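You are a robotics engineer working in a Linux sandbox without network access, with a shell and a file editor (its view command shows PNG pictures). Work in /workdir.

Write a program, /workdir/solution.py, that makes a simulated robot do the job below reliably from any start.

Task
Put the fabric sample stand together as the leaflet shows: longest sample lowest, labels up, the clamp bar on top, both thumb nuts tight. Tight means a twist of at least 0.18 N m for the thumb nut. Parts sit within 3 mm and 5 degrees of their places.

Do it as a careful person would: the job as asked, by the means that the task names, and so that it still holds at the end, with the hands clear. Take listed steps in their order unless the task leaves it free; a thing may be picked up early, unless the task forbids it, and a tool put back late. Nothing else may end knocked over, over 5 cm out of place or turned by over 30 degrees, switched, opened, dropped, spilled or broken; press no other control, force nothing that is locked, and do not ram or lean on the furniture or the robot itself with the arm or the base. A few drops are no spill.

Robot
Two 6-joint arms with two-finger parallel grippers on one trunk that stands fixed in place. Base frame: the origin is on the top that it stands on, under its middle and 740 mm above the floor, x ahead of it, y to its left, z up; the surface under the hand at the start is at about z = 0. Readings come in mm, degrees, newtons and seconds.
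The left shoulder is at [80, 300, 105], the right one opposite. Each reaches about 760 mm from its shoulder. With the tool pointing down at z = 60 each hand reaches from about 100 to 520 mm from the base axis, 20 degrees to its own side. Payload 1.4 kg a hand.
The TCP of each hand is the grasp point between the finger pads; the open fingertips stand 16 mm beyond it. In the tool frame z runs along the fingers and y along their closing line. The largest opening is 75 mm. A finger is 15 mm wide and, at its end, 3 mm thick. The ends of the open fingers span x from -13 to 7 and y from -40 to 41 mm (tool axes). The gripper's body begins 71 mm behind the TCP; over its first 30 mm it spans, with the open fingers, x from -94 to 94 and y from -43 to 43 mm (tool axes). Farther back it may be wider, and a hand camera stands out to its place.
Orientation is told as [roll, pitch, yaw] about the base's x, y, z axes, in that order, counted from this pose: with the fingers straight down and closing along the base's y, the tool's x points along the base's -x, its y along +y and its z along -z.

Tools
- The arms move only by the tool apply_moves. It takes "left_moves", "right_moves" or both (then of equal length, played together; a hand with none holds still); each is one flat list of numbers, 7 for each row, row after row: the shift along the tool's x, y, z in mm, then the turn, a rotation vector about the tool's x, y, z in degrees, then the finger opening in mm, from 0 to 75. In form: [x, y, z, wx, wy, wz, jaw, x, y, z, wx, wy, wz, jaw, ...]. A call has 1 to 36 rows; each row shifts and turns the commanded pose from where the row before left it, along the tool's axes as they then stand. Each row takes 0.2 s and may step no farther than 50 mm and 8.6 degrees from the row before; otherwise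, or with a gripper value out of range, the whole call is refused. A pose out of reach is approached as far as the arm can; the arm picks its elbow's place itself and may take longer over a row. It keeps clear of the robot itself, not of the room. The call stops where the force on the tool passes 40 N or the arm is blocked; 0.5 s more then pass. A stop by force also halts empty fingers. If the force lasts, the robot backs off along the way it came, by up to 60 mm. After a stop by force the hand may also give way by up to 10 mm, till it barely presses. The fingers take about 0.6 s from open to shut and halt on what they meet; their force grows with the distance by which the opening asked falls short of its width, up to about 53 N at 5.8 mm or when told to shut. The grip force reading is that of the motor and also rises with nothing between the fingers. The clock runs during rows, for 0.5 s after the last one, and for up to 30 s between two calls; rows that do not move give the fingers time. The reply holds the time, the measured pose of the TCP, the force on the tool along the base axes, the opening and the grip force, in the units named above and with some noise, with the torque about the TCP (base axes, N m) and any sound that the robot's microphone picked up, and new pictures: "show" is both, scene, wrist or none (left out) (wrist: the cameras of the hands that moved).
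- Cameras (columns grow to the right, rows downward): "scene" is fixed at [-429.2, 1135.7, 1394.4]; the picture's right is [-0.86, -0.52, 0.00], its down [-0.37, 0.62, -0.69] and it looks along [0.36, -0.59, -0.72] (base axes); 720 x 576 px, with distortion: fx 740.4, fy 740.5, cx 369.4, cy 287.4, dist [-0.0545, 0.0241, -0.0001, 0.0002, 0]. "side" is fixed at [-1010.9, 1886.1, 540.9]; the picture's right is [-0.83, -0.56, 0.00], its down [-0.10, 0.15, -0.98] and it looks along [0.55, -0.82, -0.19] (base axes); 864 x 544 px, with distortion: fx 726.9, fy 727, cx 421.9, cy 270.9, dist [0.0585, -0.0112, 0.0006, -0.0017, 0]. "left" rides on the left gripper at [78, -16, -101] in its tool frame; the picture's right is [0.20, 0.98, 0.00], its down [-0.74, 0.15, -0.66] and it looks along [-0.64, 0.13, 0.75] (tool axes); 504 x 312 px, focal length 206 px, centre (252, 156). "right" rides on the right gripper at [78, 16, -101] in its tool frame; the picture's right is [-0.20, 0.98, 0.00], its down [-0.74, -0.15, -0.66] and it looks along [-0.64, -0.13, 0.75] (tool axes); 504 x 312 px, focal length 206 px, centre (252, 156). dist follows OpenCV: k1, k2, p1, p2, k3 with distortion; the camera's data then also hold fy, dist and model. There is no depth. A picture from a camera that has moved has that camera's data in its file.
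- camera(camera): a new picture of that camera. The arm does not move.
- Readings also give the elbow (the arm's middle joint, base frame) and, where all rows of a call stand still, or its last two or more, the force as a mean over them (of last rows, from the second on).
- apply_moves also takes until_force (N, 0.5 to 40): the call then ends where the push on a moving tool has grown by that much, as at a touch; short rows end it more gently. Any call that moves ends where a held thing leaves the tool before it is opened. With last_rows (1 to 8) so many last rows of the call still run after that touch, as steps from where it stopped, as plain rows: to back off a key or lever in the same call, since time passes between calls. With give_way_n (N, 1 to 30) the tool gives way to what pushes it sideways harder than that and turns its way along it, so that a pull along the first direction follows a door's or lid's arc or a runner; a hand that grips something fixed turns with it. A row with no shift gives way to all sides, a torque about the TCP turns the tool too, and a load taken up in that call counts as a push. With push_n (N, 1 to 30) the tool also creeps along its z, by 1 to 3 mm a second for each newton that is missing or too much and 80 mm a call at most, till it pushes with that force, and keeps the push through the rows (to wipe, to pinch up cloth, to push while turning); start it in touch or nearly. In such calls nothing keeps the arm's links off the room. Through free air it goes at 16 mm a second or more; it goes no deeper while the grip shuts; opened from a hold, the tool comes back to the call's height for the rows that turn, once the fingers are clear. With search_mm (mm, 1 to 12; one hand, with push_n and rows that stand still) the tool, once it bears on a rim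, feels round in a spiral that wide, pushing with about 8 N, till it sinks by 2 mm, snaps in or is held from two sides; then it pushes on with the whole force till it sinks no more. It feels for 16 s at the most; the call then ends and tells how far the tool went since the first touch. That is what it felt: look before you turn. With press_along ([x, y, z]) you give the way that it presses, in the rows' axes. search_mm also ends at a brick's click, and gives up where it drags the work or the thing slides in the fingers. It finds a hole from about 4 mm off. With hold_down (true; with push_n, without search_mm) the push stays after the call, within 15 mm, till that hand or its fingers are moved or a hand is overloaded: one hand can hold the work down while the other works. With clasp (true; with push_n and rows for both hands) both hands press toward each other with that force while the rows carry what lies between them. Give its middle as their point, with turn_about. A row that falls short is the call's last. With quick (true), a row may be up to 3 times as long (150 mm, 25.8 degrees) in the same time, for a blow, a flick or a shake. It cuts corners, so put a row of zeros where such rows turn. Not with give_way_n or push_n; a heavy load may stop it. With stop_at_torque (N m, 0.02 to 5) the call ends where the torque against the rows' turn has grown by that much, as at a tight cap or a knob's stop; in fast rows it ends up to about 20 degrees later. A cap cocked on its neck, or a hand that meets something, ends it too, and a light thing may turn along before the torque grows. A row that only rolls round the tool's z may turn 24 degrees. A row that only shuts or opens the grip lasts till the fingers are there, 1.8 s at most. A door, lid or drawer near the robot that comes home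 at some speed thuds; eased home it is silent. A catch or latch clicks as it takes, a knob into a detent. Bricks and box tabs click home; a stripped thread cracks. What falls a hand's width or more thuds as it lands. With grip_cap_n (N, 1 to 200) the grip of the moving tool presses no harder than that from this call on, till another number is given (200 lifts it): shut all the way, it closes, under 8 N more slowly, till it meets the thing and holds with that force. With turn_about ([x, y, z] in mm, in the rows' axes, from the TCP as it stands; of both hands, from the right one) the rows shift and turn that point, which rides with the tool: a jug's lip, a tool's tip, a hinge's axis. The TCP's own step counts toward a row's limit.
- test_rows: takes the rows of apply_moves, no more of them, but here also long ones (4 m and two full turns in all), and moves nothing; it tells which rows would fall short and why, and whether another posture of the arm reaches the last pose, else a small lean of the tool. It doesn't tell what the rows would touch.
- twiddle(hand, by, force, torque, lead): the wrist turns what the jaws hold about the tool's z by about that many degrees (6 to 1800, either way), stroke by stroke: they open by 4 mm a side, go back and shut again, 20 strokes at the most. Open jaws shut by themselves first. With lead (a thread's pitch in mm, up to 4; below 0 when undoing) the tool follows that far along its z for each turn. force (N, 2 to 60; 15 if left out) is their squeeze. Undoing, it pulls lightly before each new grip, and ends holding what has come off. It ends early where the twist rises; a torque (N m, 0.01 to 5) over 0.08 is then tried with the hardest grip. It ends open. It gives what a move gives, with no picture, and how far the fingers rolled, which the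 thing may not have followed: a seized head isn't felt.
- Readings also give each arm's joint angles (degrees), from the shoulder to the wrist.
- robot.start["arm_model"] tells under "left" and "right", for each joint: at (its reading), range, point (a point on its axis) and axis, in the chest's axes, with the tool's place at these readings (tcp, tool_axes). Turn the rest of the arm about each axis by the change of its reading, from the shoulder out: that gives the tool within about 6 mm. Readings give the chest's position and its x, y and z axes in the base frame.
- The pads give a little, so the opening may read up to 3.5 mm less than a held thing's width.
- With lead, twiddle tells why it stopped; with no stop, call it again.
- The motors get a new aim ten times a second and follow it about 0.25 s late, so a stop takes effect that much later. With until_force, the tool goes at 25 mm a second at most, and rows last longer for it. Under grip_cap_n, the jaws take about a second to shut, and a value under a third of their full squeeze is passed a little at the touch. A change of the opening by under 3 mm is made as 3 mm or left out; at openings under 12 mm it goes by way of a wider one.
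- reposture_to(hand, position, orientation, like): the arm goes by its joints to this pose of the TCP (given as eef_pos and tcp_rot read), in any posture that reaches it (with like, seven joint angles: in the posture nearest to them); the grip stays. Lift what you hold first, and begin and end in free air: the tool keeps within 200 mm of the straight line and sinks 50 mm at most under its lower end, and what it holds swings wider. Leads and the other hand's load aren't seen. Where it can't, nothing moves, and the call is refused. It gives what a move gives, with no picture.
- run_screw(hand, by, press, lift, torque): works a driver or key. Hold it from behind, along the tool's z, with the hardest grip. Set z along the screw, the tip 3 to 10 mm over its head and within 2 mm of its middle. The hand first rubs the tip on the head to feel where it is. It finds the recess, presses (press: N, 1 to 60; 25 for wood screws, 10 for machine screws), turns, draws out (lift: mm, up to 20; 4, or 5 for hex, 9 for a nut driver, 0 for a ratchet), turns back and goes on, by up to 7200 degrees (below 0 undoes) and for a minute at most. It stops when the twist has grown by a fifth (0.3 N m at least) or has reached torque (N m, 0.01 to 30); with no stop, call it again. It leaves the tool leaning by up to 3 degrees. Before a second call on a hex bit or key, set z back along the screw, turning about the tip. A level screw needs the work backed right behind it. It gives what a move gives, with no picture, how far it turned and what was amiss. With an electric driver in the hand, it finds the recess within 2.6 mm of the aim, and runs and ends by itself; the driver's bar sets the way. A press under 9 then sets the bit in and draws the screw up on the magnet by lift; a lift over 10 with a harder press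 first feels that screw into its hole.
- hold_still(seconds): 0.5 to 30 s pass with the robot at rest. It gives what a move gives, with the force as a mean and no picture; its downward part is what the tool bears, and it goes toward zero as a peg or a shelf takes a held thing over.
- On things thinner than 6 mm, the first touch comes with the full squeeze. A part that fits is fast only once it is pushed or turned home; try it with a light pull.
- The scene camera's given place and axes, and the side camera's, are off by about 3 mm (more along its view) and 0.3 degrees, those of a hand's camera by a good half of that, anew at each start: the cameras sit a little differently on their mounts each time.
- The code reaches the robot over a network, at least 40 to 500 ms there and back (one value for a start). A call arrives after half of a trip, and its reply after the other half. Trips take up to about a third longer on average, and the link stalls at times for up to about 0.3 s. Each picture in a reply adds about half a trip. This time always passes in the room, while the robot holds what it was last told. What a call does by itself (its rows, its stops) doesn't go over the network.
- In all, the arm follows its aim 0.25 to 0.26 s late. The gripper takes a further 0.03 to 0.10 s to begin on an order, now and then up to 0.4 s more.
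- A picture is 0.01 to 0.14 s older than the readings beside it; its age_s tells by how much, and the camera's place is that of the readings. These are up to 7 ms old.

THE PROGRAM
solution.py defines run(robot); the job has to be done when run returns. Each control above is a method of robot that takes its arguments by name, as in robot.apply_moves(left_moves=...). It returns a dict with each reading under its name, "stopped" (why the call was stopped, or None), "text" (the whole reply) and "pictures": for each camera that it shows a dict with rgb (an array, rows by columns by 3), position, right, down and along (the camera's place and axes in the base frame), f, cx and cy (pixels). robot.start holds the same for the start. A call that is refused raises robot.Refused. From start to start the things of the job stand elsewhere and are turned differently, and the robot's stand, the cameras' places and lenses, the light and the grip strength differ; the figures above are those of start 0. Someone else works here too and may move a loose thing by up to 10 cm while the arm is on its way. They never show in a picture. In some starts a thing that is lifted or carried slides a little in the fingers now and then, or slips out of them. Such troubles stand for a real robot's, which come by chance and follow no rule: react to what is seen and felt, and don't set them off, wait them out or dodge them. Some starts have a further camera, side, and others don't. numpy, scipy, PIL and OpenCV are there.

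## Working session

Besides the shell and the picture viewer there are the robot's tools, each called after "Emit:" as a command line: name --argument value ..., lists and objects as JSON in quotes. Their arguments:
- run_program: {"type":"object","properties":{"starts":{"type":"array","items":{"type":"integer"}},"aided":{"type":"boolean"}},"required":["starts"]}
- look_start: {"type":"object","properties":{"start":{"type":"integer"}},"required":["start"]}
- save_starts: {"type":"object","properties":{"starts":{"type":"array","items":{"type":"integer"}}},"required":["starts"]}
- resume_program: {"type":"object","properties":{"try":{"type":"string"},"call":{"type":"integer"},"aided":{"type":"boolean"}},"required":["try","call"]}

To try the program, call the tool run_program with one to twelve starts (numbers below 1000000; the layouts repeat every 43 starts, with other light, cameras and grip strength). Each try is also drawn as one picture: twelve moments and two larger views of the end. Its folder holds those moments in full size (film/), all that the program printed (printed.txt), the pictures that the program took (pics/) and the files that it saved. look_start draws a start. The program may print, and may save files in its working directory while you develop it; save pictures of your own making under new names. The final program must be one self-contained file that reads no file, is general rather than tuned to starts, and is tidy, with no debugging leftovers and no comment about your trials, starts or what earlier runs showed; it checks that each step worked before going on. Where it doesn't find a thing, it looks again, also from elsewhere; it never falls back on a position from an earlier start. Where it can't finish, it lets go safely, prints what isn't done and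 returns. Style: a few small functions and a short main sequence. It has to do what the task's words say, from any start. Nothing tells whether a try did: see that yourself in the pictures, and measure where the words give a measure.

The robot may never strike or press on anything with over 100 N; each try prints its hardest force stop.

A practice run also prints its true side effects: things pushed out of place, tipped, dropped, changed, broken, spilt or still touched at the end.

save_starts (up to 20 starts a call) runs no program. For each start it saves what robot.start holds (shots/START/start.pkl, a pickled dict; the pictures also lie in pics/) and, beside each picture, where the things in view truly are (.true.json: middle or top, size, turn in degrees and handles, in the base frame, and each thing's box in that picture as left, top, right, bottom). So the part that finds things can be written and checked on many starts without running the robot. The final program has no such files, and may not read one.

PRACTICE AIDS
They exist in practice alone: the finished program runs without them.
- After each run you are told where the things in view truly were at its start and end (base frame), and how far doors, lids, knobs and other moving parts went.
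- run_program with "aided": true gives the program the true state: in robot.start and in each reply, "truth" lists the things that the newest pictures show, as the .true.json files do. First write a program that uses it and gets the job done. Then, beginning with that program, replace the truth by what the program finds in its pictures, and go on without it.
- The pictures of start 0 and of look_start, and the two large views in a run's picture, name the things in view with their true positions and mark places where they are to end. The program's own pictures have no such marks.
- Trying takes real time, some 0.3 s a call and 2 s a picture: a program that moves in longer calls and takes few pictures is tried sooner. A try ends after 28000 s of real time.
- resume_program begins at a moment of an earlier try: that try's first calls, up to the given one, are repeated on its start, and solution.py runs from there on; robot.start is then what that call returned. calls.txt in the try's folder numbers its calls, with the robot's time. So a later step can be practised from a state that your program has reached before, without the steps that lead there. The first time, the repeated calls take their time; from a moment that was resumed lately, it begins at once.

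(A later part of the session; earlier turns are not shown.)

```bash
cd /workdir; ls; ls src src_bak_1900; diff -r src src_bak_1900 && echo same; wc -l src/*; cat build.py
```

```text
__pycache__
build.py
ck
dev.py
devlog.py
kin.py
lib.py
pics
runs
shots
solution.py
solution_clean_1710.txt
src
src_bak_1005
src_bak_1130
src_bak_1300
src_bak_1445
src_bak_1600
src_bak_1710
src_bak_1900
start0
t
v
vis.py
x
src:
a_geom.py
b_parts.py
c_view.py
d_map.py
e_plan.py
f_arm.py
g_find.py
h_skills.py
i_job.py

src_bak_1900:
a_geom.py
b_parts.py
c_view.py
d_map.py
e_plan.py
f_arm.py
g_find.py
h_skills.py
i_job.py
same
  141 src/a_geom.py
   80 src/b_parts.py
  223 src/c_view.py
  211 src/d_map.py
  397 src/e_plan.py
  165 src/f_arm.py
  216 src/g_find.py
  277 src/h_skills.py
  154 src/i_job.py
 1864 total
import sys,glob
# build.py [extra files...]: joins src/[a-z]_*.py (+ extras) into solution.py
fs=sorted(glob.glob('/workdir/src/[a-y]_*.py'))+sys.argv[1:]
txt='\n\n'.join(open(f).read().rstrip('\n')+'\n' for f in fs)
open('/workdir/solution.py','w').write(txt)
```

```bash
cd /workdir; python3 build.py; cp solution.py solution_clean_1900.txt; cat src/a_geom.py src/b_parts.py src/c_view.py
```

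```text
"""Put the fabric sample stand together.

The cameras feed one map that holds the places of the parts and the errors of the arms.
Each part is taken by a planned grasp, measured in the hand, and lowered onto the posts.
Lengths are in mm, angles in degrees, forces in newtons.
"""
from contextlib import suppress
from dataclasses import dataclass
from itertools import islice, product

import cv2
import numpy as np
from numpy.linalg import inv, norm
from scipy.spatial.transform import Rotation


class Trouble(Exception):
    """A step didn't work."""


# ---------------------------------------------------------------- geometry and kinematics

DOWN = np.diag([-1.0, 1.0, -1.0])
UP = np.array([0.0, 0.0, 1.0])
BASES = {"left": np.array([60.0, 300.0]), "right": np.array([60.0, -300.0])}
OTHER = {"left": "right", "right": "left"}
SHOULDER_OUT, SHOULDER_HEIGHT = 20.0, 105.1
LINKS = np.array([264.0, 252.24, 74.0])
ELBOW_STRAIGHT = 13.77
WRIST_IN_TOOL = np.array([-44.0, 0.0, -166.3])
JOINT_LOW = np.array([-140.0, -80.0, 26.0, -85.0, -80.0, -111.0])
JOINT_HIGH = np.array([140.0, 110.0, 165.0, 83.5, 80.0, 111.0])
JOINT_ENDS = np.array([147.0, 117.0, 174.0, 87.5, 87.5, 117.5])
LEVERS = np.array([7.5, 7.0, 5.5, 4.2, 3.0, 1.6])
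SWING, SHOULDER, ROLL = np.eye(6)[[0, 1, 5]]
FOLDED = np.array([0.0, -18.0, 118.0, 62.0, 0.0, 0.0])
FINGERTIP = 16.0
TIP = np.array([[1, 0, 0, 0], [0, 1, 0, 0], [0, 0, 1, -FINGERTIP], [0, 0, 0, 1]])


def rot(vector):
    return cv2.Rodrigues(np.radians(np.asarray(vector, float)))[0]


def rotvec(matrix):
    return Rotation.from_matrix(matrix).as_rotvec(degrees=True)


def unit(angle):
    return np.array([np.cos(np.radians(angle)), np.sin(np.radians(angle)), 0.0])


def heading(vector):
    return np.degrees(np.arctan2(vector[..., 1], vector[..., 0]))


def wrap(angle):
    return (angle + 180) % 360 - 180


def pose(position=(0, 0, 0), turn=np.eye(3)):
    matrix = np.eye(4)
    matrix[:3, :3], matrix[:3, 3] = turn, position
    return matrix


def planar(x, y, yaw, z=0.0):
    return pose((x, y, z), rot((0, 0, yaw)))


def raised(poses, height):
    return pose((0, 0, height)) @ poses


def nudged(frame, twist):
    """The frame shifted by twist[:3] and turned about its own origin by twist[3:]."""
    return pose(frame[:3, 3] + twist[:3], rot(twist[3:]) @ frame[:3, :3])


def twist_between(start, end):
    return np.r_[end[:3, 3] - start[:3, 3], rotvec(end[:3, :3] @ start[:3, :3].T)]


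def apply(frames, points):
    return np.asarray(points, float) @ np.swapaxes(frames[..., :3, :3], -1, -2) + frames[..., None, :3, 3]


def arm_points(side, joints):
    """Shoulder, elbow, wrist pitch joint and wrist middle for joints of shape (..., 6)."""
    pitch = np.radians(np.cumsum(joints[..., 1:4], -1) - [0, ELBOW_STRAIGHT, 0])
    zero = np.zeros_like(pitch[..., :1])
    out = SHOULDER_OUT + np.concatenate([zero, np.cumsum(LINKS * np.sin(pitch), -1)], -1)
    up = SHOULDER_HEIGHT + np.concatenate([zero, np.cumsum(LINKS * np.cos(pitch), -1)], -1)
    swing = np.radians(joints[..., :1])
    return np.stack([BASES[side][0] + out * np.cos(swing), BASES[side][1] + out * np.sin(swing), up], -1)


def forward(side, joints):
    """Tool poses for joints (swing, shoulder, elbow, wrist pitch, wrist yaw, roll)."""
    joints = np.asarray(joints, float)
    flat = joints.reshape(-1, 6)
    wrist = np.c_[flat[:, 1:4].sum(1) - 180, flat[:, 4:]]
    turn = Rotation.from_rotvec(flat[:, :1] * UP, degrees=True) * Rotation.from_euler("YXZ", wrist, degrees=True)
    poses = np.tile(np.eye(4), (len(flat), 1, 1))
    poses[:, :3, :3] = turn.as_matrix() @ DOWN
    poses[:, :3, 3] = arm_points(side, flat)[:, 3] - poses[:, :3, :3] @ WRIST_IN_TOOL
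    return poses.reshape(joints.shape[:-1] + (4, 4))


def inverse(side, poses):
    """Joints for tool poses; the elbow comes out straight where a pose is too far away."""
    wrist = poses[..., :3, 3] + poses[..., :3, :3] @ WRIST_IN_TOOL
    offset = wrist[..., :2] - BASES[side]
    swing = np.arctan2(offset[..., 1], offset[..., 0])
    turn = poses[..., :3, :3] @ DOWN
    cos, sin = np.cos(swing)[..., None], np.sin(swing)[..., None]
    along, across = cos * turn[..., 0, :] + sin * turn[..., 1, :], cos * turn[..., 1, :] - sin * turn[..., 0, :]
    pitch = np.arctan2(along[..., 2], turn[..., 2, 2])
    yaw, roll = -np.arcsin(np.clip(across[..., 2], -1, 1)), np.arctan2(across[..., 0], across[..., 1])
    out = norm(offset, axis=-1) - SHOULDER_OUT + LINKS[2] * np.sin(pitch)
    up = wrist[..., 2] - SHOULDER_HEIGHT + LINKS[2] * np.cos(pitch)
    bend = np.arccos(np.clip((out**2 + up**2 - LINKS[0]**2 - LINKS[1]**2) / (2 * LINKS[0] * LINKS[1]), -1, 1))
    shoulder = np.arctan2(out, up) - np.arctan2(LINKS[1] * np.sin(bend), LINKS[0] + LINKS[1] * np.cos(bend))
    elbow = bend + np.radians(ELBOW_STRAIGHT)
    return np.degrees(np.stack([swing, shoulder, elbow, pitch + np.pi - shoulder - elbow, yaw, roll], -1))


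def read_pose(reply, side):
    turn = Rotation.from_euler("xyz", reply[side + "_tcp_rot"], degrees=True).as_matrix()
    return pose(reply[side + "_eef_pos"], turn @ DOWN)


def tool_pose(position, yaw=0.0, lean=0.0):
    """Fingers down, closing across the direction yaw, with their tips swung ahead by lean."""
    return pose(position, rot((0, 0, yaw)) @ rot((0, -lean, 0)) @ DOWN)


def sensitivity(function, at, step=0.05):
    """Columns: the twist of the frame function(at) for a unit change of each entry of at."""
    frame = function(at)
    return np.array([twist_between(frame, function(at + step * one)) / step for one in np.eye(len(at))]).T
# ---------------------------------------------------------------- the parts

HOLE_FROM_END, HOLE_SPACING, LABEL_FROM_END = 22.0, 58.0, 8.0
NUT_LEAD_IN, NUT_CHAMFER, NUT_CORE = 6.5, 1.0, (12.3, 7.5)
POSTS = np.array([[42.0, 0.0, 98.0], [100.0, 0.0, 98.0]])


@dataclass(eq=False)
class Part:
    """A part of the stand. Its frame lies in the middle of its underside, x toward its holes."""
    name: str
    kind: str
    size: tuple
    colour: tuple
    where: str = "lost"
    fallen: bool = False
    axis: tuple = (0.0, 0.0, 1.0)
    slot: slice = None
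    tried: tuple = ()
    tight: bool = False
    leeway: float = 18.0

    @property
    def done(self):
        return self.where == "stand" and (self.tight or self.kind != "nut")

    @property
    def opening(self):
        """How far the fingers open to get round the part."""
        return self.size[1] + self.leeway

    @property
    def faint(self):
        """Whether the part is nearly as pale as the table and its label."""
        return min(self.colour) > 0.8

    @property
    def holes(self):
        far = self.size[0] / 2 - HOLE_FROM_END
        holes = np.array([[far - HOLE_SPACING, 0, self.size[2]], [far, 0, self.size[2]]])
        return holes if self.kind in ("sample", "bar") else holes[:0]

    @property
    def open_holes(self):
        return self.holes[:0] if self.where == "stand" else self.holes

    def middle(self, frame):
        return apply(frame, [UP * self.size[2] / 2])[0]

    def outline(self, step=6.0):
        """Points around the underside and their outward normals."""
        half = np.array([*self.size[:2], 0]) / 2
        if self.kind == "nut":
            normals = np.array([unit(angle) for angle in range(0, 360, 12)])
            return normals * (half - NUT_CHAMFER), normals
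        points, normals = [], []
        for angle in range(0, 360, 90):
            normal, tangent = unit(angle), unit(angle + 90)
            reach = abs(tangent @ half) - 4
            for along in np.linspace(-reach, reach, int(2 * reach / step) + 2):
                points.append(normal * half + tangent * along)
                normals.append(normal)
        return np.array(points), np.array(normals)


def kit():
    """The foot and the parts in the leaflet's order, with their colours as parts of the table's."""
    return [
        Part("foot", "foot", (280, 95.4, 19.2), (0.35, 0.36, 0.385)),
        Part("navy sample", "sample", (250, 50, 8), (0.30, 0.35, 0.51)),
        Part("teal sample", "sample", (229, 50, 8), (0.30, 0.60, 0.68)),
        Part("green sample", "sample", (208, 50, 8), (0.50, 0.60, 0.42)),
        Part("yellow sample", "sample", (187, 50, 8), (1.02, 0.89, 0.29)),
        Part("red sample", "sample", (166, 50, 8), (0.87, 0.43, 0.365)),
        Part("beige sample", "sample", (145, 50, 8), (0.97, 0.93, 0.87)),
        Part("grey sample", "sample", (124, 50, 8), (0.67, 0.675, 0.74)),
        Part("clamp bar", "bar", (102, 50, 10), (0.50, 0.37, 0.31)),
        Part("first thumb nut", "nut", (26.6, 26.6, 16.6), (0.80, 0.63, 0.30)),
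        Part("second thumb nut", "nut", (26.6, 26.6, 16.6), (0.80, 0.63, 0.30)),
    ]
# ---------------------------------------------------------------- pictures

GAMMA = 2.0
FINGER = np.array([[x, y, 18] for x in (8, -14) for y in (-1, 5)]
                  + [[x, y, -50] for x in (9, -32) for y in (-1, 28)]
                  + [[x, y, -72] for x in (9, -50) for y in (-1, 28)], float)
CROSS = np.array([[0, 0], [3, 0], [-3, 0], [0, 3], [0, -3]])
PALM = np.array(list(product((9, -94), (-46, 46), (-69, -100))), float)


def camera_frame(picture):
    left, _, right = np.linalg.svd(np.array([picture["right"], picture["down"], picture["along"]]).T)
    return pose(picture["position"], left @ right)


class View:
    """A picture with its camera and, for each pixel, the depth up to which nothing is known to cover it."""

    def __init__(self, name, picture):
        self.name, self.picture = name, picture
        self.camera = camera_frame(picture)
        self.image = cv2.GaussianBlur((picture["rgb"].astype(np.float32) / 255)**GAMMA, (0, 0), 0.7)
        self.free = np.full(self.image.shape[:2], 1e4, np.float32)
        self.readings = self.slack = self.tool = self.by_errors = None

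    def project(self, points):
        """Pixels and depths of points."""
        local = (points - self.camera[:3, 3]) @ self.camera[:3, :3]
        depth = local[..., 2]
        flat = local[..., :2] / np.maximum(depth, 1.0)[..., None]
        lens = self.picture
        if lens.get("dist") is not None:
            k1, k2, p1, p2, k3 = lens["dist"]
            square = np.minimum((flat**2).sum(-1, keepdims=True), 2.0)
            radial = 1 + square * (k1 + square * (k2 + square * k3))
            flat = flat * (radial + 2 * (flat @ [[p2], [p1]])) + square * [p2, p1]
        return flat * [lens["f"], lens.get("fy") or lens["f"]] + [lens["cx"] - 0.5, lens["cy"] - 0.5], depth

    def cover(self, points):
        """Mask the hull of points."""
        pixels, depth = self.project(points)
        if (depth > 10).sum() > 2:
            hull = cv2.convexHull(np.int32(np.clip(pixels[depth > 10], -5000, 5000).round()))
            self.free = np.minimum(self.free, cv2.fillConvexPoly(self.free.copy(), hull, depth.min() - 5))

    def cover_balls(self, balls):
        for pixel, depth, radius in zip(*self.project(balls[:, :3]), balls[:, 3]):
            if depth > radius + 20 and norm(pixel) < 5000:
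                disc = np.int32(pixel).tolist(), int(self.picture["f"] * radius / depth)
                self.free = np.minimum(self.free, cv2.circle(self.free.copy(), *disc, depth - radius, -1))

    def sample(self, pixels, image=None):
        grid = np.clip(pixels, -1e4, 1e4).astype(np.float32).reshape(len(pixels), -1, 2)
        image, method = (self.image, cv2.INTER_LINEAR) if image is None else (image, cv2.INTER_NEAREST)
        values = cv2.remap(image, grid, None, method, borderMode=cv2.BORDER_CONSTANT)
        return values.reshape(pixels.shape[:-1] + image.shape[2:])

    def shows(self, points, blockers=()):
        """Which points are in the picture and hidden neither by the robot nor by blockers."""
        pixels, depth = self.project(points)
        free = cv2.erode(self.free, np.ones((5, 5)), borderValue=0)
        seen = (depth > 30) & (self.sample(pixels, free) > depth)
        for size, frame in blockers:
            seen &= ~crosses_box(self.camera[:3, 3], points, size, frame)
        return seen

    def pull(self, points, directions):
        """How the pixels of points move along image directions for each mm that the points move."""
        local = (points - self.camera[:3, 3]) @ self.camera[:3, :3]
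        depth = local[:, 2:]
        gradient = np.c_[directions, -(directions * local[:, :2]).sum(1, keepdims=True) / depth]
        return (gradient * self.picture["f"] / depth) @ self.camera[:3, :3].T


def crosses_box(eye, points, size, frame, margin=2.0):
    start, ends = apply(inv(frame), [eye])[0], apply(inv(frame), points)
    high = np.array([size[0] / 2, size[1] / 2, size[2]]) + margin
    low = np.array([-high[0], -high[1], 0])
    rays = ends - start + 1e-9
    first, second = (low - start) / rays, (high - start) / rays
    enter, leave = np.minimum(first, second).max(-1), np.maximum(first, second).min(-1)
    return (enter < leave) & (enter < 1) & (leave > 0)


def tint(light):
    """Brightness and two hues, scaled so that shade counts for little."""
    red, green, blue = np.moveaxis(light**(1 / GAMMA), -1, 0)
    grey = (red + green + blue) / 3 + 0.03
    return np.stack([np.log(grey) / 3, (red - green) / grey, (blue - green) / grey], -1)


def face_tint(view, part, frame, blockers):
    """The tint of the part's upper face, or None where too little of it is in view."""
    points = apply(frame, part.outline()[0] * 0.6 + UP * part.size[2])
    points = points[view.shows(points, blockers)]
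    return np.median(tint(view.sample(view.project(points)[0])), 0) if len(points) > 3 else None


def visible_edges(view, part, frame, blockers):
    """Points on the part's edges, their outward normals, and the sign of the step in brightness there."""
    points, normals = part.outline()
    points, normals = apply(frame, points), normals @ frame[:3, :3].T
    facing = ((view.camera[:3, 3] - points) * normals).sum(1) > 0
    top = points + frame[:3, 2] * part.size[2]
    shaded = facing & (part.kind != "nut") & (frame[2, 3] < 12)
    use_top = ~facing | (part.kind != "nut")
    use_bottom = facing if part.kind == "nut" else shaded & (part.kind != "foot")
    name_plate = (normals @ frame[:3, 0] < -0.5) & (part.kind == "foot")
    signs = np.r_[-1.0 * (shaded & ~name_plate)[use_top], shaded[use_bottom]]
    points, normals = np.r_[top[use_top], points[use_bottom]], np.r_[normals[use_top], normals[use_bottom]]
    seen = view.shows(points, blockers)
    return points[seen], normals[seen], signs[seen]


def match_edges(view, part, frame, blockers, radius):
    """Edge points, the image normals there, how far along them the picture has each edge (or nan), how clearly."""
    points, outward, signs = visible_edges(view, part, frame, blockers)
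    if len(points) == 0:
        return points, np.zeros((0, 2)), np.zeros(0), np.zeros(0)
    pixels, depth = view.project(points)
    along = view.project(points + np.cross(frame[:3, 2], outward))[0] - pixels
    along /= norm(along, axis=1, keepdims=True) + 1e-9
    across = along[:, ::-1] * [-1, 1]
    across *= np.sign(((view.project(points + outward)[0] - pixels) * across).sum(1))[:, None]
    steps = np.arange(-radius - 3, radius + 3.1, 0.5)
    spread = np.arange(-1, 2) * (0.5 if part.kind == "nut" else 1.5)
    grid = pixels[:, None, None] + steps[:, None, None] * across[:, None, None] + spread[:, None] * along[:, None, None]
    light, free = view.sample(grid).mean(2), view.sample(grid[:, :, 1], view.free) > depth[:, None]
    inner, outer, steps = light[:, :-8], light[:, 8:], steps[4:-4]
    slope = (light[:, 5:-3] - light[:, 3:-5]) * 255 / GAMMA
    strength = np.where(signs[:, None] == 0, norm(slope, axis=2), signs[:, None] * slope.sum(2) / np.sqrt(3))
    gain = ((inner + outer).mean(2) / 2 + 0.003)**(1 / GAMMA - 1) * free[:, 3:-5] * free[:, 5:-3]
    contrast = np.maximum(strength * gain, 0)
    appeal = contrast / (contrast + 12) * np.exp(-0.5 * (steps / radius)**2)
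    face = face_tint(view, part, frame, blockers)
    if face is not None:
        scale = [0, 0.5, 0.5] if part.kind == "nut" else 1
        inside, outside = (norm((tint(side) - face) * scale, axis=2) for side in (inner, outer))
        appeal /= 1 + np.where(signs[:, None] > 0, 0, inside / (0.06 + 0.25 * outside))**2
    appeal[:, 1:-1] *= (strength[:, 1:-1] >= strength[:, :-2]) & (strength[:, 1:-1] >= strength[:, 2:])
    each, peak = np.arange(len(points)), 1 + np.argmax(appeal[:, 1:-1], 1)
    before, best, after = (strength[each, peak + k] for k in (-1, 0, 1))
    offset = steps[peak] + 0.25 * (before - after) / np.minimum(before - 2 * best + after, -1e-6)
    clear = appeal[each, peak]
    return points, across, np.where(clear > 0.1, offset, np.nan), clear / 0.7


def match_holes(view, part, frame, blockers, radius=3.0):
    """For each hole in view: its middle and where the picture has a ring of edges, in the plane of the part's face."""
    steps = np.arange(-14, 14.1, 0.5)
    flat = np.stack(np.meshgrid(steps, steps, [0]), -1)[:, :, 0]
    rim, found = norm(flat, axis=-1), []
    ring = (np.exp(2j * np.radians(heading(flat)) - ((rim - 5) / 3)**4))[12:-12, 12:-12]
    for hole in part.open_holes:
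        points = apply(frame, hole + flat)
        if not view.shows(points[rim < 9], blockers).all():
            continue
        patch = cv2.GaussianBlur(view.sample(view.project(points)[0])**(1 / GAMMA), (0, 0), 1)
        down, right = np.gradient(patch, axis=(0, 1))
        size = norm(right + 1j * down, axis=-1)
        edges = ((right + 1j * down)**2).sum(-1) / (size**2 + (0.003 + 0.8 * np.percentile(size[rim < 9], 90))**2)
        score = (cv2.filter2D(edges.real, -1, ring.real) + cv2.filter2D(edges.imag, -1, ring.imag)) * (rim < 7)
        weight = np.maximum(score - 0.8 * score.max(), 0)
        middle = (flat * weight[..., None]).sum((0, 1)) / (weight.sum() + 1e-9)
        if norm(middle) < radius and score.max() > 0.095 * abs(ring).sum():
            found.append(apply(frame, [hole, hole + middle]))
    return found


def measure(view, part, frame, blockers, radius, holes=True):
    """Misfits in pixels between the picture and the part at frame, with the points and their pull."""
    matches = match_edges(view, part, frame, blockers, radius)
    points, across, misfit, weight = (column[~np.isnan(matches[2])] for column in matches)
    for expected, found in match_holes(view, part, frame, blockers, 6.0) if holes else ():
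        points, across = np.r_[points, [expected] * 2], np.r_[across, np.eye(2)]
        misfit = np.r_[misfit, view.project(found)[0] - view.project(expected)[0]]
        weight = np.r_[weight, 15.0, 15.0]
    weight = weight / (1 + (misfit / max(0.5, radius / 3))**2)
    return points, view.pull(points, across), misfit, weight


def twist_rows(points, pull, origin):
    """How misfits answer to a twist of the points about origin."""
    return np.c_[pull, np.radians(np.cross(points - origin, pull))]


def support(view, part, frame, blockers):
    """How many edge points of the part should be seen, and which share of them the picture confirms."""
    found = np.abs(match_edges(view, part, frame, blockers, 3)[2]) < 1.3
    count = (found | (visible_edges(view, part, frame, blockers)[2] >= 0)).sum()
    return count, found.sum() / max(count, 1)


def agreement(view, part, frames, blockers):
    """For each frame: how many of the part's ends, holes and label the view bears out, less twice those it denies."""
    face, end = face_tint(view, part, frames[len(frames) // 2], blockers), part.size[0] / 2
    if face is None or part.kind == "nut":
        return np.zeros(len(frames))
    marks = [[[(side * (end + 8), y), (side * (end - 5), y)] for y in (14, 19)] for side in (-1, 1)]
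    marks += [[[(x, 0), (x + step, 0)] for step in (-12, 12)] for x in part.open_holes[:, 0]]
    marks += [[[(LABEL_FROM_END - end, y), (20 - end, y)] for y in (-12, 2)]] * (part.kind == "sample")
    spots = np.array([[*(mark + CROSS), beside] for mark, beside in np.reshape(marks, (-1, 2, 2))])
    points = apply(frames, np.insert(spots.reshape(-1, 2), 2, part.size[2], axis=1))
    tints = tint(view.sample(view.project(points)[0])).reshape(len(frames), len(spots), -1, 3)
    own, off_face = tint(np.array(part.colour)**GAMMA), (tints[:, :, -1] - face) * [0.6, 1, 1]
    contrast, first_hole, label = tints - tints[:, :, -1:], 4, 4 + 2 * len(part.open_holes)
    ray = view.camera[:3, 3] - frames[len(frames) // 2, :3, 3]
    blur = 1 + 0.04 * norm(ray)**3 / (view.picture["f"]**2 * abs(ray[2]) + 1)
    holes = contrast[:, first_hole:label, :, 0]
    contrast = np.c_[norm(contrast[:, :first_hole, 0], axis=-1) / (0.025 + 0.1 * norm(own)),
                     np.maximum(-holes, holes / 2).max(2) * blur / 0.06, contrast[:, label:, :, 0].max(2) / 0.03]
    stands_out = 1 - 1 / (1 + contrast**3)
    on_face = 1 / (1 + (norm(off_face, axis=-1) / (norm(off_face + own * [0.6, 1, 1], axis=-1) + 1e-6))**4)
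    votes = (2 * np.minimum(stands_out, on_face) - 1) * view.shows(points, blockers).reshape(tints.shape[:3]).all(2)
    votes[:, label:] = np.maximum(votes[:, label:], -0.3 if part.faint else -1)
    return np.minimum(votes, 2 * votes).sum(1) / 2


def shown(view, part, frame, blockers):
    """Whether the view bears out the part at frame, rather than end for end with its holes in the same places."""
    rival = frame @ planar(part.holes[:, 0].sum(), 0, 180) if part.kind == "sample" and part.where != "stand" else frame
    other, own = agreement(view, part, np.array([rival, frame]), blockers)
    return support(view, part, frame, blockers)[1] > 0.5 and own > max(-0.7, other - 1)
```

```bash
cd /workdir; cat src/d_map.py src/g_find.py
```

```text
# ---------------------------------------------------------------- the map

JOINT_ERROR = np.array([0.6, 0.7, 1.0, 2.5, 2.0, 3.0])
JOINT_DRIFT = np.array([0.08, 0.08, 0.12, 0.12, 0.12, 0.12])
BACKLASH = np.array([0.135, 0.04, 0.02, 0.03, 0.12, 0.13])
STAND_ERROR = np.array([3.0, 3.0, 4.0, 0.4, 0.7, 0.2])
BACKLASH_ERROR = np.array([0.05, 0.02, 0.02, 0.03, 0.06, 0.06])
MOUNT_ERROR = np.array([2.0, 2.0, 2.0, 0.3, 0.3, 0.3])
SCENE_ERROR = np.array([4.0, 4.0, 4.0, 0.3, 0.3, 0.3])
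SCALE_ERROR = np.full(6, 0.6)
REST_JOINTS = np.array([0.0, 25.0, 73.5, 81.5, 0.0, 0.0])
GRIP_ERROR = np.array([1.3, 0.8, 1.0, 0.7, 0.7, 1.5])
SLIP_ERROR = np.array([4.0, 0.5, 2.0, 1.0, 4.0, 1.0])
FIND_ERROR = np.array([8.0, 8.0, 12.0, 3.0, 3.0, 4.0])
FALL_ERROR = np.array([12.0, 12.0, 12.0, 8.0, 8.0, 6.0])


class World:
    """A Kalman filter over the places of the parts and the errors of arms and cameras."""

    def __init__(self, start):
        self.parts = kit()
        self.foot = self.parts[0]
        self.mounts = {side: inv(read_pose(start, side)) @ camera_frame(start["pictures"][side]) for side in BASES}
        self.postures = {side: inverse(side, read_pose(start, side)) for side in BASES}
        self.last_joints, self.parked = dict(self.postures), dict.fromkeys(BASES, FOLDED)
        self.bench = self.leaflet = None
        arm_error = np.r_[JOINT_ERROR, JOINT_DRIFT, SCALE_ERROR, BACKLASH_ERROR, STAND_ERROR, MOUNT_ERROR]
        spreads = [arm_error, arm_error, SCENE_ERROR] + [np.full(6, 0.01)] * len(self.parts)
        ends = np.cumsum([len(spread) for spread in spreads])
        slots = [slice(end - len(spread), end) for end, spread in zip(ends, spreads)]
        self.slots = dict(zip(("left", "right", "scene"), slots))
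        for part, slot in zip(self.parts, slots[3:]):
            part.slot = slot
        self.state, self.covariance = np.zeros(ends[-1]), np.diag(np.concatenate(spreads)**2)

    def frame(self, part):
        state = self.state[part.slot]
        frame = pose(state[:3], rot(state[3:] * [1, 1, 0]) @ rot(state[3:] * UP))
        return self.frame(self.foot) @ frame if part.where == "stand" else frame

    def height(self, part):
        return self.state[part.slot][2]

    def place(self, part, frame, where="table", spread=15.0):
        """Forget what was known of the part's place and start afresh; only a fallen part may lie raised or askew."""
        if where == "stand":
            frame, part.fallen = inv(self.frame(self.foot)) @ frame, False
        tilt = np.cross(UP, frame[:3, 2]) * part.fallen
        tilt *= np.degrees(np.arcsin(norm(tilt))) / (norm(tilt) + 1e-9)
        height = frame[2, 3] if part.fallen or where == "stand" else 0.0
        self.state[part.slot] = *frame[:2, 3], height, *tilt[:2], heading((rot(-tilt) @ frame[:3, :3])[:, 0])
        self.covariance[part.slot], self.covariance[:, part.slot] = 0, 0
        loose = [20, 8, 8] if part.fallen else [0.01] * 3
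        self.covariance[part.slot, part.slot] = np.diag([spread, spread, *loose, min(spread / 2, 10)])**2
        part.where = where

    def on(self, *places):
        return [part for part in self.parts if part.where in places]

    @property
    def top(self):
        """The uppermost flat part of the stand."""
        return [self.foot, *(part for part in self.on("stand") if part.kind != "nut")][-1]

    def blockers(self, but):
        """The sizes and frames of the things that may hide this part."""
        return [(part.size, self.frame(part)) for part in self.on("table", "stand")
                if part is not but and (but.where != "stand" or self.height(part) > self.height(but))]

    def joint_error(self, side, readings, slack, errors=None):
        """How far the links stand from their motors; slack runs from -1 to 1 through the gears' play."""
        offset, drift, scale, backlash = (self.state[self.slots[side]] if errors is None else errors)[:24].reshape(4, 6)
        return offset + drift + scale * (readings - REST_JOINTS) / 100 - (BACKLASH + backlash) * slack

    def stand(self, side, errors=None):
        """The shift and tilt of an arm's base; the readings are zeroed so that they hold at rest."""
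        errors, base = self.state[self.slots[side]] if errors is None else errors, pose((*BASES[side], 0))
        read, true = forward(side, [REST_JOINTS, REST_JOINTS + errors[:6]])[:, :3, 3]
        return pose(read - true) @ nudged(base, errors[24:30]) @ inv(base)

    def camera(self, view, errors):
        if view.name not in BASES:
            return nudged(camera_frame(view.picture), errors)
        joints = view.readings + self.joint_error(view.name, view.readings, view.slack, errors)
        tool = self.stand(view.name, errors) @ forward(view.name, joints)
        return tool @ nudged(self.mounts[view.name], errors[30:])

    def aim_view(self, view):
        errors = self.state[self.slots[view.name]]
        view.camera = self.camera(view, errors)
        if view.name in BASES:
            view.tool = view.camera @ inv(nudged(self.mounts[view.name], errors[30:]))

    def age(self, side, joints):
        """Let the part of an arm's error that hangs on its posture fade with the way it has gone."""
        keep = np.exp(-0.05 - norm(joints - self.last_joints[side]) / 60)
        drift = np.arange(6, 12) + self.slots[side].start
        self.state[drift] *= keep
        self.covariance[drift] *= keep
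        self.covariance[:, drift] *= keep
        self.covariance[drift, drift] += (1 - keep**2) * JOINT_DRIFT**2
        self.last_joints[side] = joints

    def rows(self, view, part, points, pull):
        """How the pixels of these points of the part answer to the state."""
        rows = np.zeros((len(points), len(self.state)))
        rows[:, self.slots[view.name]] = -twist_rows(points, pull, view.camera[:3, 3]) @ view.by_errors
        rows[:, part.slot] = twist_rows(points, pull, self.frame(part)[:3, 3])
        if part.where == "stand":
            foot = self.frame(self.foot)
            rows[:, part.slot] = rows[:, part.slot] @ np.kron(np.eye(2), foot[:3, :3])
            rows[:, self.foot.slot] = twist_rows(points, pull, foot[:3, 3])
        return rows

    def spot_rows(self, view, part, spots):
        """How the pixels of these spots, given in the part's frame, answer to the state."""
        points = apply(self.frame(part), spots).repeat(2, axis=0)
        return self.rows(view, part, points, view.pull(points, np.tile(np.eye(2), (len(spots), 1))))

    def doubt(self, view, part):
        """By how many pixels the part may stand off its expected place in the view."""
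        rows = self.spot_rows(view, part, spots_in_view(view, part, self.frame(part)))
        return np.sqrt((rows @ self.covariance * rows).sum() / 4)

    def sight(self, view, part, frame):
        """Take in that the part shows at frame; if the map can't explain that, the part has been moved."""
        spots = spots_in_view(view, part, frame)
        for _ in range(3):
            rows = self.spot_rows(view, part, spots)
            misfit = (view.project(apply(frame, spots))[0] - view.project(apply(self.frame(part), spots))[0]).ravel()
            weights = inv(rows @ self.covariance @ rows.T + 3.0**2 * np.eye(8))
            if part.where == "table" and misfit @ weights @ misfit < 25:
                gain = self.covariance @ rows.T @ weights
                self.state += gain @ misfit
                self.covariance -= gain @ rows @ self.covariance
                break
            self.place(part, frame, spread=60.0)
        self.aim_view(view)

    def absorb(self, view, parts):
        """Fit the state to the edges of these parts in the view."""
        prior, information = self.state.copy(), inv(self.covariance)
        widest = 2.5 * max(self.doubt(view, part) for part in parts)
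        for radius in [wide for wide in (16, 12, 8) if wide < widest] + [6, 4, 3, 2, 2]:
            total, push = information.copy(), information @ (prior - self.state)
            for part in parts:
                points, pull, misfit, weight = measure(view, part, self.frame(part), self.blockers(part), radius)
                rows = self.rows(view, part, points, pull)
                far = np.maximum(1.0, norm(points - view.camera[:3, 3], axis=1) / 280)
                weighted = rows.T * weight / (max(1.0, radius / 2) * far)**2
                total, push = total + weighted @ rows, push + weighted @ misfit
            self.state += np.linalg.solve(total, push)
            self.aim_view(view)
        self.covariance = inv(total)

    def confirm(self, view, parts):
        """Fit the state to those of the parts that the view shows where the map has them, and return these."""
        while parts:
            before = self.state.copy(), self.covariance.copy()
            self.absorb(view, parts)
            kept = [part for part in parts if shown(view, part, self.frame(part), self.blockers(part))]
            if kept == parts:
                break
            self.state, self.covariance = before
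            self.aim_view(view)
            parts = kept
        return parts

    def in_view(self, view):
        """The parts on the table and on top of the stack that should show well, the best marked first."""
        parts = self.on("table") + [self.top] * (self.foot.where == "table")
        ranges = {part: norm(self.frame(part)[:3, 3] - view.camera[:3, 3]) for part in parts}
        near = [part for part in ranges if view.name == "scene" or ranges[part] < 520]
        return [part for part in sorted(near, key=lambda part: (part.kind != "sample", ranges[part]))
                if len(visible_edges(view, part, self.frame(part), self.blockers(part))[0]) > 12]

    def view(self, name, picture, opening=0.0, slack=0.0):
        """The picture with the best known place of its camera and with the gripper masked."""
        view = View(name, picture)
        if name in BASES:
            view.readings, view.slack = inverse(name, view.camera @ inv(self.mounts[name])), slack
            view.camera = self.mounts[name]
            finger = FINGER + [0, opening / 2, 0]
            for hull in (finger, finger * [1, -1, 1], PALM):
                view.cover(hull)
            self.age(name, view.readings)
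        view.by_errors = sensitivity(lambda errors: self.camera(view, errors), self.state[self.slots[name]])
        self.aim_view(view)
        return view


def spots_in_view(view, part, frame):
    """Four spots around the part's face, in its frame, spread over as much of it as the picture holds."""
    rim = part.outline()[0] + UP * part.size[2]
    seen = view.shows(apply(frame, rim))
    rim = rim[seen] if seen.sum() > 3 else rim
    return rim[(np.arange(1, 8, 2) * len(rim)) // 8]


def fit_frame(view, part, frame, pivot, spread, radii, blockers=(), holes=True):
    """The part's frame that suits its edges and holes in the view; spread tells how far off it may be about pivot."""
    axes, origin, moved = np.kron(np.eye(2), pivot[:3, :3]), pivot[:3, 3], np.zeros(6)
    information = axes @ np.diag(spread**-2.0) @ axes.T
    for radius in radii:
        points, pull, misfit, weight = measure(view, part, frame, blockers, radius, holes)
        rows = twist_rows(points, pull, origin)
        weighted = rows.T * weight / max(1.0, radius / 2)**2
        change = np.linalg.solve(information + weighted @ rows, weighted @ misfit - information @ moved)
        frame, moved = nudged(pose(origin), change) @ pose(-origin) @ frame, moved + change
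    return frame
# ---------------------------------------------------------------- finding things

CELL = 3.0
CELLS = np.stack(np.meshgrid(np.arange(-150, 1000, CELL), np.arange(-850, 850, CELL), [0], indexing="ij"), -1)[:, :, 0]
CUBE = np.array(list(product((-1, 1), repeat=3)))


def hide_robot(world, view):
    """Mask the arms, the pole and the leaflet."""
    view.cover_balls(POLE_BALLS)
    for side, base in BASES.items():
        view.cover(CUBE * [40, 104, 4] + [*base, 4])
        if side != view.name:
            view.cover_balls(np.r_[[[*base, 40, 50]], whole_arm(side, world.postures[side])])
    if world.leaflet is not None:
        frame, half, _ = box(*board(world.leaflet))
        view.cover(apply(frame, CUBE * half))


def top_view(world, view, height):
    """The view seen from above, in parts of the table's colour, and where that is known."""
    points = CELLS + UP * height
    rays = view.camera[:3, 3] - points
    known = view.shows(points) & (rays[..., 2] > 0.3 * norm(rays, axis=-1))
    if world.bench is not None:
        known &= (np.abs(apply(inv(world.bench), points)[..., :2]) < np.array(TABLE_SIZE) / 2 - 10).all(-1)
    else:
        known &= (points[..., 0] > 100) & (norm(points[..., :2] - [250, 0], axis=-1) < 450)
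    colours = view.sample(view.project(points)[0])**(1 / GAMMA)
    return colours / table_colour(colours, known), known


def table_colour(colours, known):
    """The colour that the bare table has around each cell."""
    small, known = colours[::4, ::4], known[::4, ::4]
    if known.sum() < 30:
        return 1.0
    bright = small[known].sum(1) > np.percentile(small[known].sum(1), 30)
    table = np.median(small[known][bright], axis=0)
    for tolerance in (0.12, 0.06, 0.04):
        bare = known * np.exp(-(norm(tint(small**GAMMA) - tint(table**GAMMA), axis=-1) / tolerance)**4)
        weight = cv2.GaussianBlur(bare, (0, 0), 7)[..., None]
        table = (cv2.GaussianBlur(small * bare[..., None], (0, 0), 7) + 0.01 * table) / (weight + 0.01)
    return cv2.resize(table, colours.shape[1::-1]) + 1e-3


def likeness(part, colours):
    """From 1 for the part's own colour down to 0."""
    own = tint(np.array(part.colour)**GAMMA)
    scale = 0.05 + (0.35 if part.kind == "nut" else 0.16) * norm(own)
    return 1 / (1 + (norm((tint(colours**GAMMA) - own) * [0.7, 1, 1], axis=-1) / scale)**4)


def candidates(world, view, part, base, blockers):
    """Frames at this height where the view has a patch of the part's colour and shape, the best first."""
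    colours, known = top_view(world, view, base + (8.5 if part.kind == "nut" else part.size[2]))
    like = (likeness(part, cv2.GaussianBlur(colours, (0, 0), 0.8)) - 0.5) * known
    cells = 2 * np.argwhere(cv2.blur(like, (5, 5))[::2, ::2] > (0.0 if part.kind != "nut" else 0.01))
    cells = cells[cv2.blur(like, (31, 31))[tuple(cells.T)] != 0]
    for size, frame in blockers:
        if frame[2, 3] + size[2] > base + 7:
            cells = cells[(np.abs(apply(inv(frame), CELLS[tuple(cells.T)])[:, :2]) > np.array(size[:2]) / 2 + 5).any(1)]
    rim, normals = part.outline(step=16)
    yaws = heading(world.frame(part)[:3, 0]) + (np.arange(-88, 90, 4) if part.kind != "nut" else np.zeros(1))
    scores = np.zeros((len(yaws), len(cells)), np.float32)
    for score, yaw in zip(scores, yaws):
        for sign, points in ((1, rim - 6 * normals), (-1, rim + 7 * normals)):
            steps = np.int32((apply(planar(0, 0, yaw), points)[:, :2] / CELL).round()) @ [like.shape[1], 1]
            score += sign * like.take(cells @ [like.shape[1], 1] + steps[:, None], mode="wrap").mean(0)
    best, places = scores.max(0), CELLS[tuple(cells.T)]
    for _ in range(4):
        if len(best) and best.max() > {"foot": 0.4, "nut": 0.6}.get(part.kind, 0.27):
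            index = best.argmax()
            yield planar(*places[index, :2], yaws[scores[:, index].argmax()], base)
            best[norm(places - places[index], axis=1) < 30] = 0


def guesses(world, view, part, blockers):
    """Frames from which to start a fit; a fallen part may lie at any height and, last of all, askew."""
    if not part.fallen:
        yield from candidates(world, view, part, world.height(part) * (part.where == "stand"), blockers)
        return
    for base in range(0, 100, 15):
        yield from candidates(world, view, part, base, blockers)
    for base in (15, 45, 75) if part.kind != "nut" else ():
        for frame in islice(candidates(world, view, part, base, blockers), 2):
            yield from (frame @ pose(turn=rot(tilt)) for tilt in ((0, 25, 0), (0, -25, 0), (35, 0, 0), (-35, 0, 0)))


def settle(view, part, frame, blockers):
    """The frame near this one that suits the part best: by its sides, then by its ends and marks, then by all."""
    spread, radii = (FALL_ERROR, (10, 8, 6, 4, 3)) if part.fallen else (FIND_ERROR, (6, 4, 3))
    frame = fit_frame(view, part, frame, frame, spread, radii, blockers, holes=False)
    if part.kind != "nut":
        turns = np.array([0, 180] if part.kind == "sample" and part.where != "stand" else [0])
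        frames = frame @ np.array([planar(along, 0, turn) for along in np.arange(-60, 61, 1.5) for turn in turns])
        scores = agreement(view, part, frames, blockers).reshape(-1, len(turns))
        frame = frames[(cv2.blur(scores, (1, 3)) - turns / 900).argmax()]
    return fit_frame(view, part, frame, frame, spread, (4, 3, 2, 2), blockers)


def find(world, view, part, blockers):
    """The frame at which the view shows the part, or None."""
    needed = 0.5 if part.kind == "foot" or part.faint else 1.4 if part.where == "stand" else 1.6
    best, most, eye = None, 0, view.camera[:3, 3]
    for guess in guesses(world, view, part, blockers):
        frame = settle(view, part, guess, blockers)
        count, share = support(view, part, frame, blockers)
        marks = 3 if part.kind == "nut" else agreement(view, part, frame[None], blockers)[0]
        behind = [2 * part.middle(frame) - eye]
        twin = any(size == part.size and crosses_box(eye, behind, size, other) for size, other in blockers)
        if share > 0.5 and count > 0.5 * len(part.outline()[0]) and marks > needed and not twin:
            if not part.fallen or part.kind == "nut" or share + marks / 10 > 1.2:
                return frame
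            if share + marks / 10 > most:
                best, most = frame, share + marks / 10
    return best


def locate(world, view, part, confirmed):
    """Search the view for the part, or for the foot by the top of its stack; return whether it is now on the map."""
    if part.where == "stand":
        return False
    mark, stand = world.top if part is world.foot else part, [world.foot] + world.on("stand")
    rivals = (world.on("table") if part.kind == "nut" else confirmed) + world.on("stand")
    frame = find(world, view, mark, [(other.size, world.frame(other)) for other in rivals
                                     if other not in (stand if part is world.foot else [part])])
    if frame is None:
        return False
    before = world.state.copy(), world.covariance.copy(), part.where
    world.sight(view, part, frame @ inv(world.frame(mark)) @ world.frame(part))
    if world.confirm(view, [mark]):
        return True
    world.state, world.covariance, part.where = before
    world.aim_view(view)
    return False


def observe(world, view):
    """Bring the map up to date with the view; return the parts that it shows."""
    hide_robot(world, view)
    confirmed = []
    for part in world.in_view(view):
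        if part.kind != "nut" and world.doubt(view, part) > 5 and locate(world, view, part, confirmed):
            confirmed.append(part)
    scales = {part: view.picture["f"] / view.project(world.frame(part)[:3, 3])[1] for part in world.in_view(view)}
    sure = [part for part, scale in scales.items()
            if part not in confirmed and world.doubt(view, part) < (min(8 * scale, 12) if part.kind == "nut" else 12)]
    confirmed += world.confirm(view, sure)
    for part in world.in_view(view) + world.on("lost"):
        if part not in confirmed and locate(world, view, part, confirmed):
            confirmed.append(part)
    for part in confirmed:
        for seat in world.frame(world.foot) @ seats(world, part) if part.fallen else ():
            if norm(twist_between(seat, world.frame(part))[:3]) < 3.5:
                world.place(part, seat, "stand", 1.0)
    return confirmed


def brass_within(view, brass, middles, axis):
    """How much more brass than not the view has within the outlines of nuts with these middles and this axis."""
    rays = middles - view.camera[:3, 3]
    ranges = norm(rays, axis=-1)
    rays /= ranges[:, None]
    across = np.cross(axis, rays)
    sine = norm(across, axis=-1, keepdims=True) + 1e-9
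    steps, (radius, half_height) = np.linspace(-0.95, 0.95, 20), NUT_CORE
    reach = half_height * sine + radius * np.abs(rays @ axis)[:, None] * np.sqrt(1 - steps**2)
    chords = middles[:, None] + radius * steps[:, None] * (across / sine)[:, None]
    points = chords[:, :, None] + (reach[..., None] * steps)[..., None] * np.cross(rays, across / sine)[:, None, None]
    return (view.sample(view.project(points)[0], brass).mean(2) * reach).mean(1) * (180 / ranges)**2


def attitude(views, middle):
    """The middle of a nut that stands or lies about there and the direction of its closed top, or None."""
    brasses = [np.clip(-10 * tint(view.image)[..., 2] - 3.3, -1, 1) * (view.free > 9000) for view in views]
    axes = np.array([UP] + [unit(angle) for angle in range(0, 180, 10)])
    shifts = np.array(list(product(range(-2, 3), repeat=3)))

    def scores(step, axis):
        return np.array([brass_within(*pair, middle + step * shifts, axis) for pair in zip(views, brasses)])

    for step in (8, 4, 2, 1, 0.5):
        middle = middle + step * shifts[scores(step, UP).sum(0).argmax()]
    fits = np.array([scores(0.8, axis).max(1).mean() + 0.7 * axis[2] for axis in axes])
    axis, closed = axes[fits.argmax()], 0.0
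    face = 2 * shifts[shifts[:, 2] == 0] @ np.linalg.svd(axis[None])[2][::-1]
    for view in views:
        facing = axis @ (view.camera[:3, 3] - middle) / norm(view.camera[:3, 3] - middle)
        light = view.sample(view.project(middle + np.sign(facing) * axis * NUT_CORE[1] + face)[0]).sum(-1)
        closed += facing**3 * np.clip(light.min() / (np.median(light) + 1e-6) - 0.45, -0.3, 0.3)
    return (middle, axis if closed >= 0 else -axis) if fits.max() > 5 else None


def leaflet_scores(views, frames):
    """For frames of the leaflet's lower edge: how clearly the views show a bright board there."""
    width, height = LEAFLET_SIZE
    rim, normals = Part("board", "board", (width, height, 0), None).outline(step=30)
    upright = pose(turn=rot((0, LEAFLET_TILT, 0)) @ [[0, 0, 1], [1, 0, 0], [0, 1, 0]]) @ pose((0, height / 2, 0))
    points, scores = apply(frames @ upright, np.r_[rim - 5 * normals, rim + 5 * normals]), 0
    for view in views:
        inside, outside = np.split(view.sample(view.project(points)[0]).sum(-1) + 0.01, 2, axis=1)
        seen = np.logical_and(*np.split(view.shows(points), 2, axis=1))
        scores += (np.clip(np.log(inside / outside) / 0.3, -0.5, 1) * seen).sum(1)
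    return scores


def find_leaflet(world, views):
    """The frame of the lower edge of the leaflet, which stands behind the foot, or None."""
    best = world.bench @ pose((210, 0, 0))
    for steps, counts in (((8, 8, 3), (5, 16, 5)), ((2, 2, 0.7), (4, 4, 4))):
        grid = product(*(step * np.arange(-count, count + 1) for step, count in zip(steps, counts)))
        frames = best @ np.array([planar(*entry) for entry in grid])
        scores = leaflet_scores(views, frames)
        best = frames[scores.argmax()]
    return best if scores.max() > 45 else None
```

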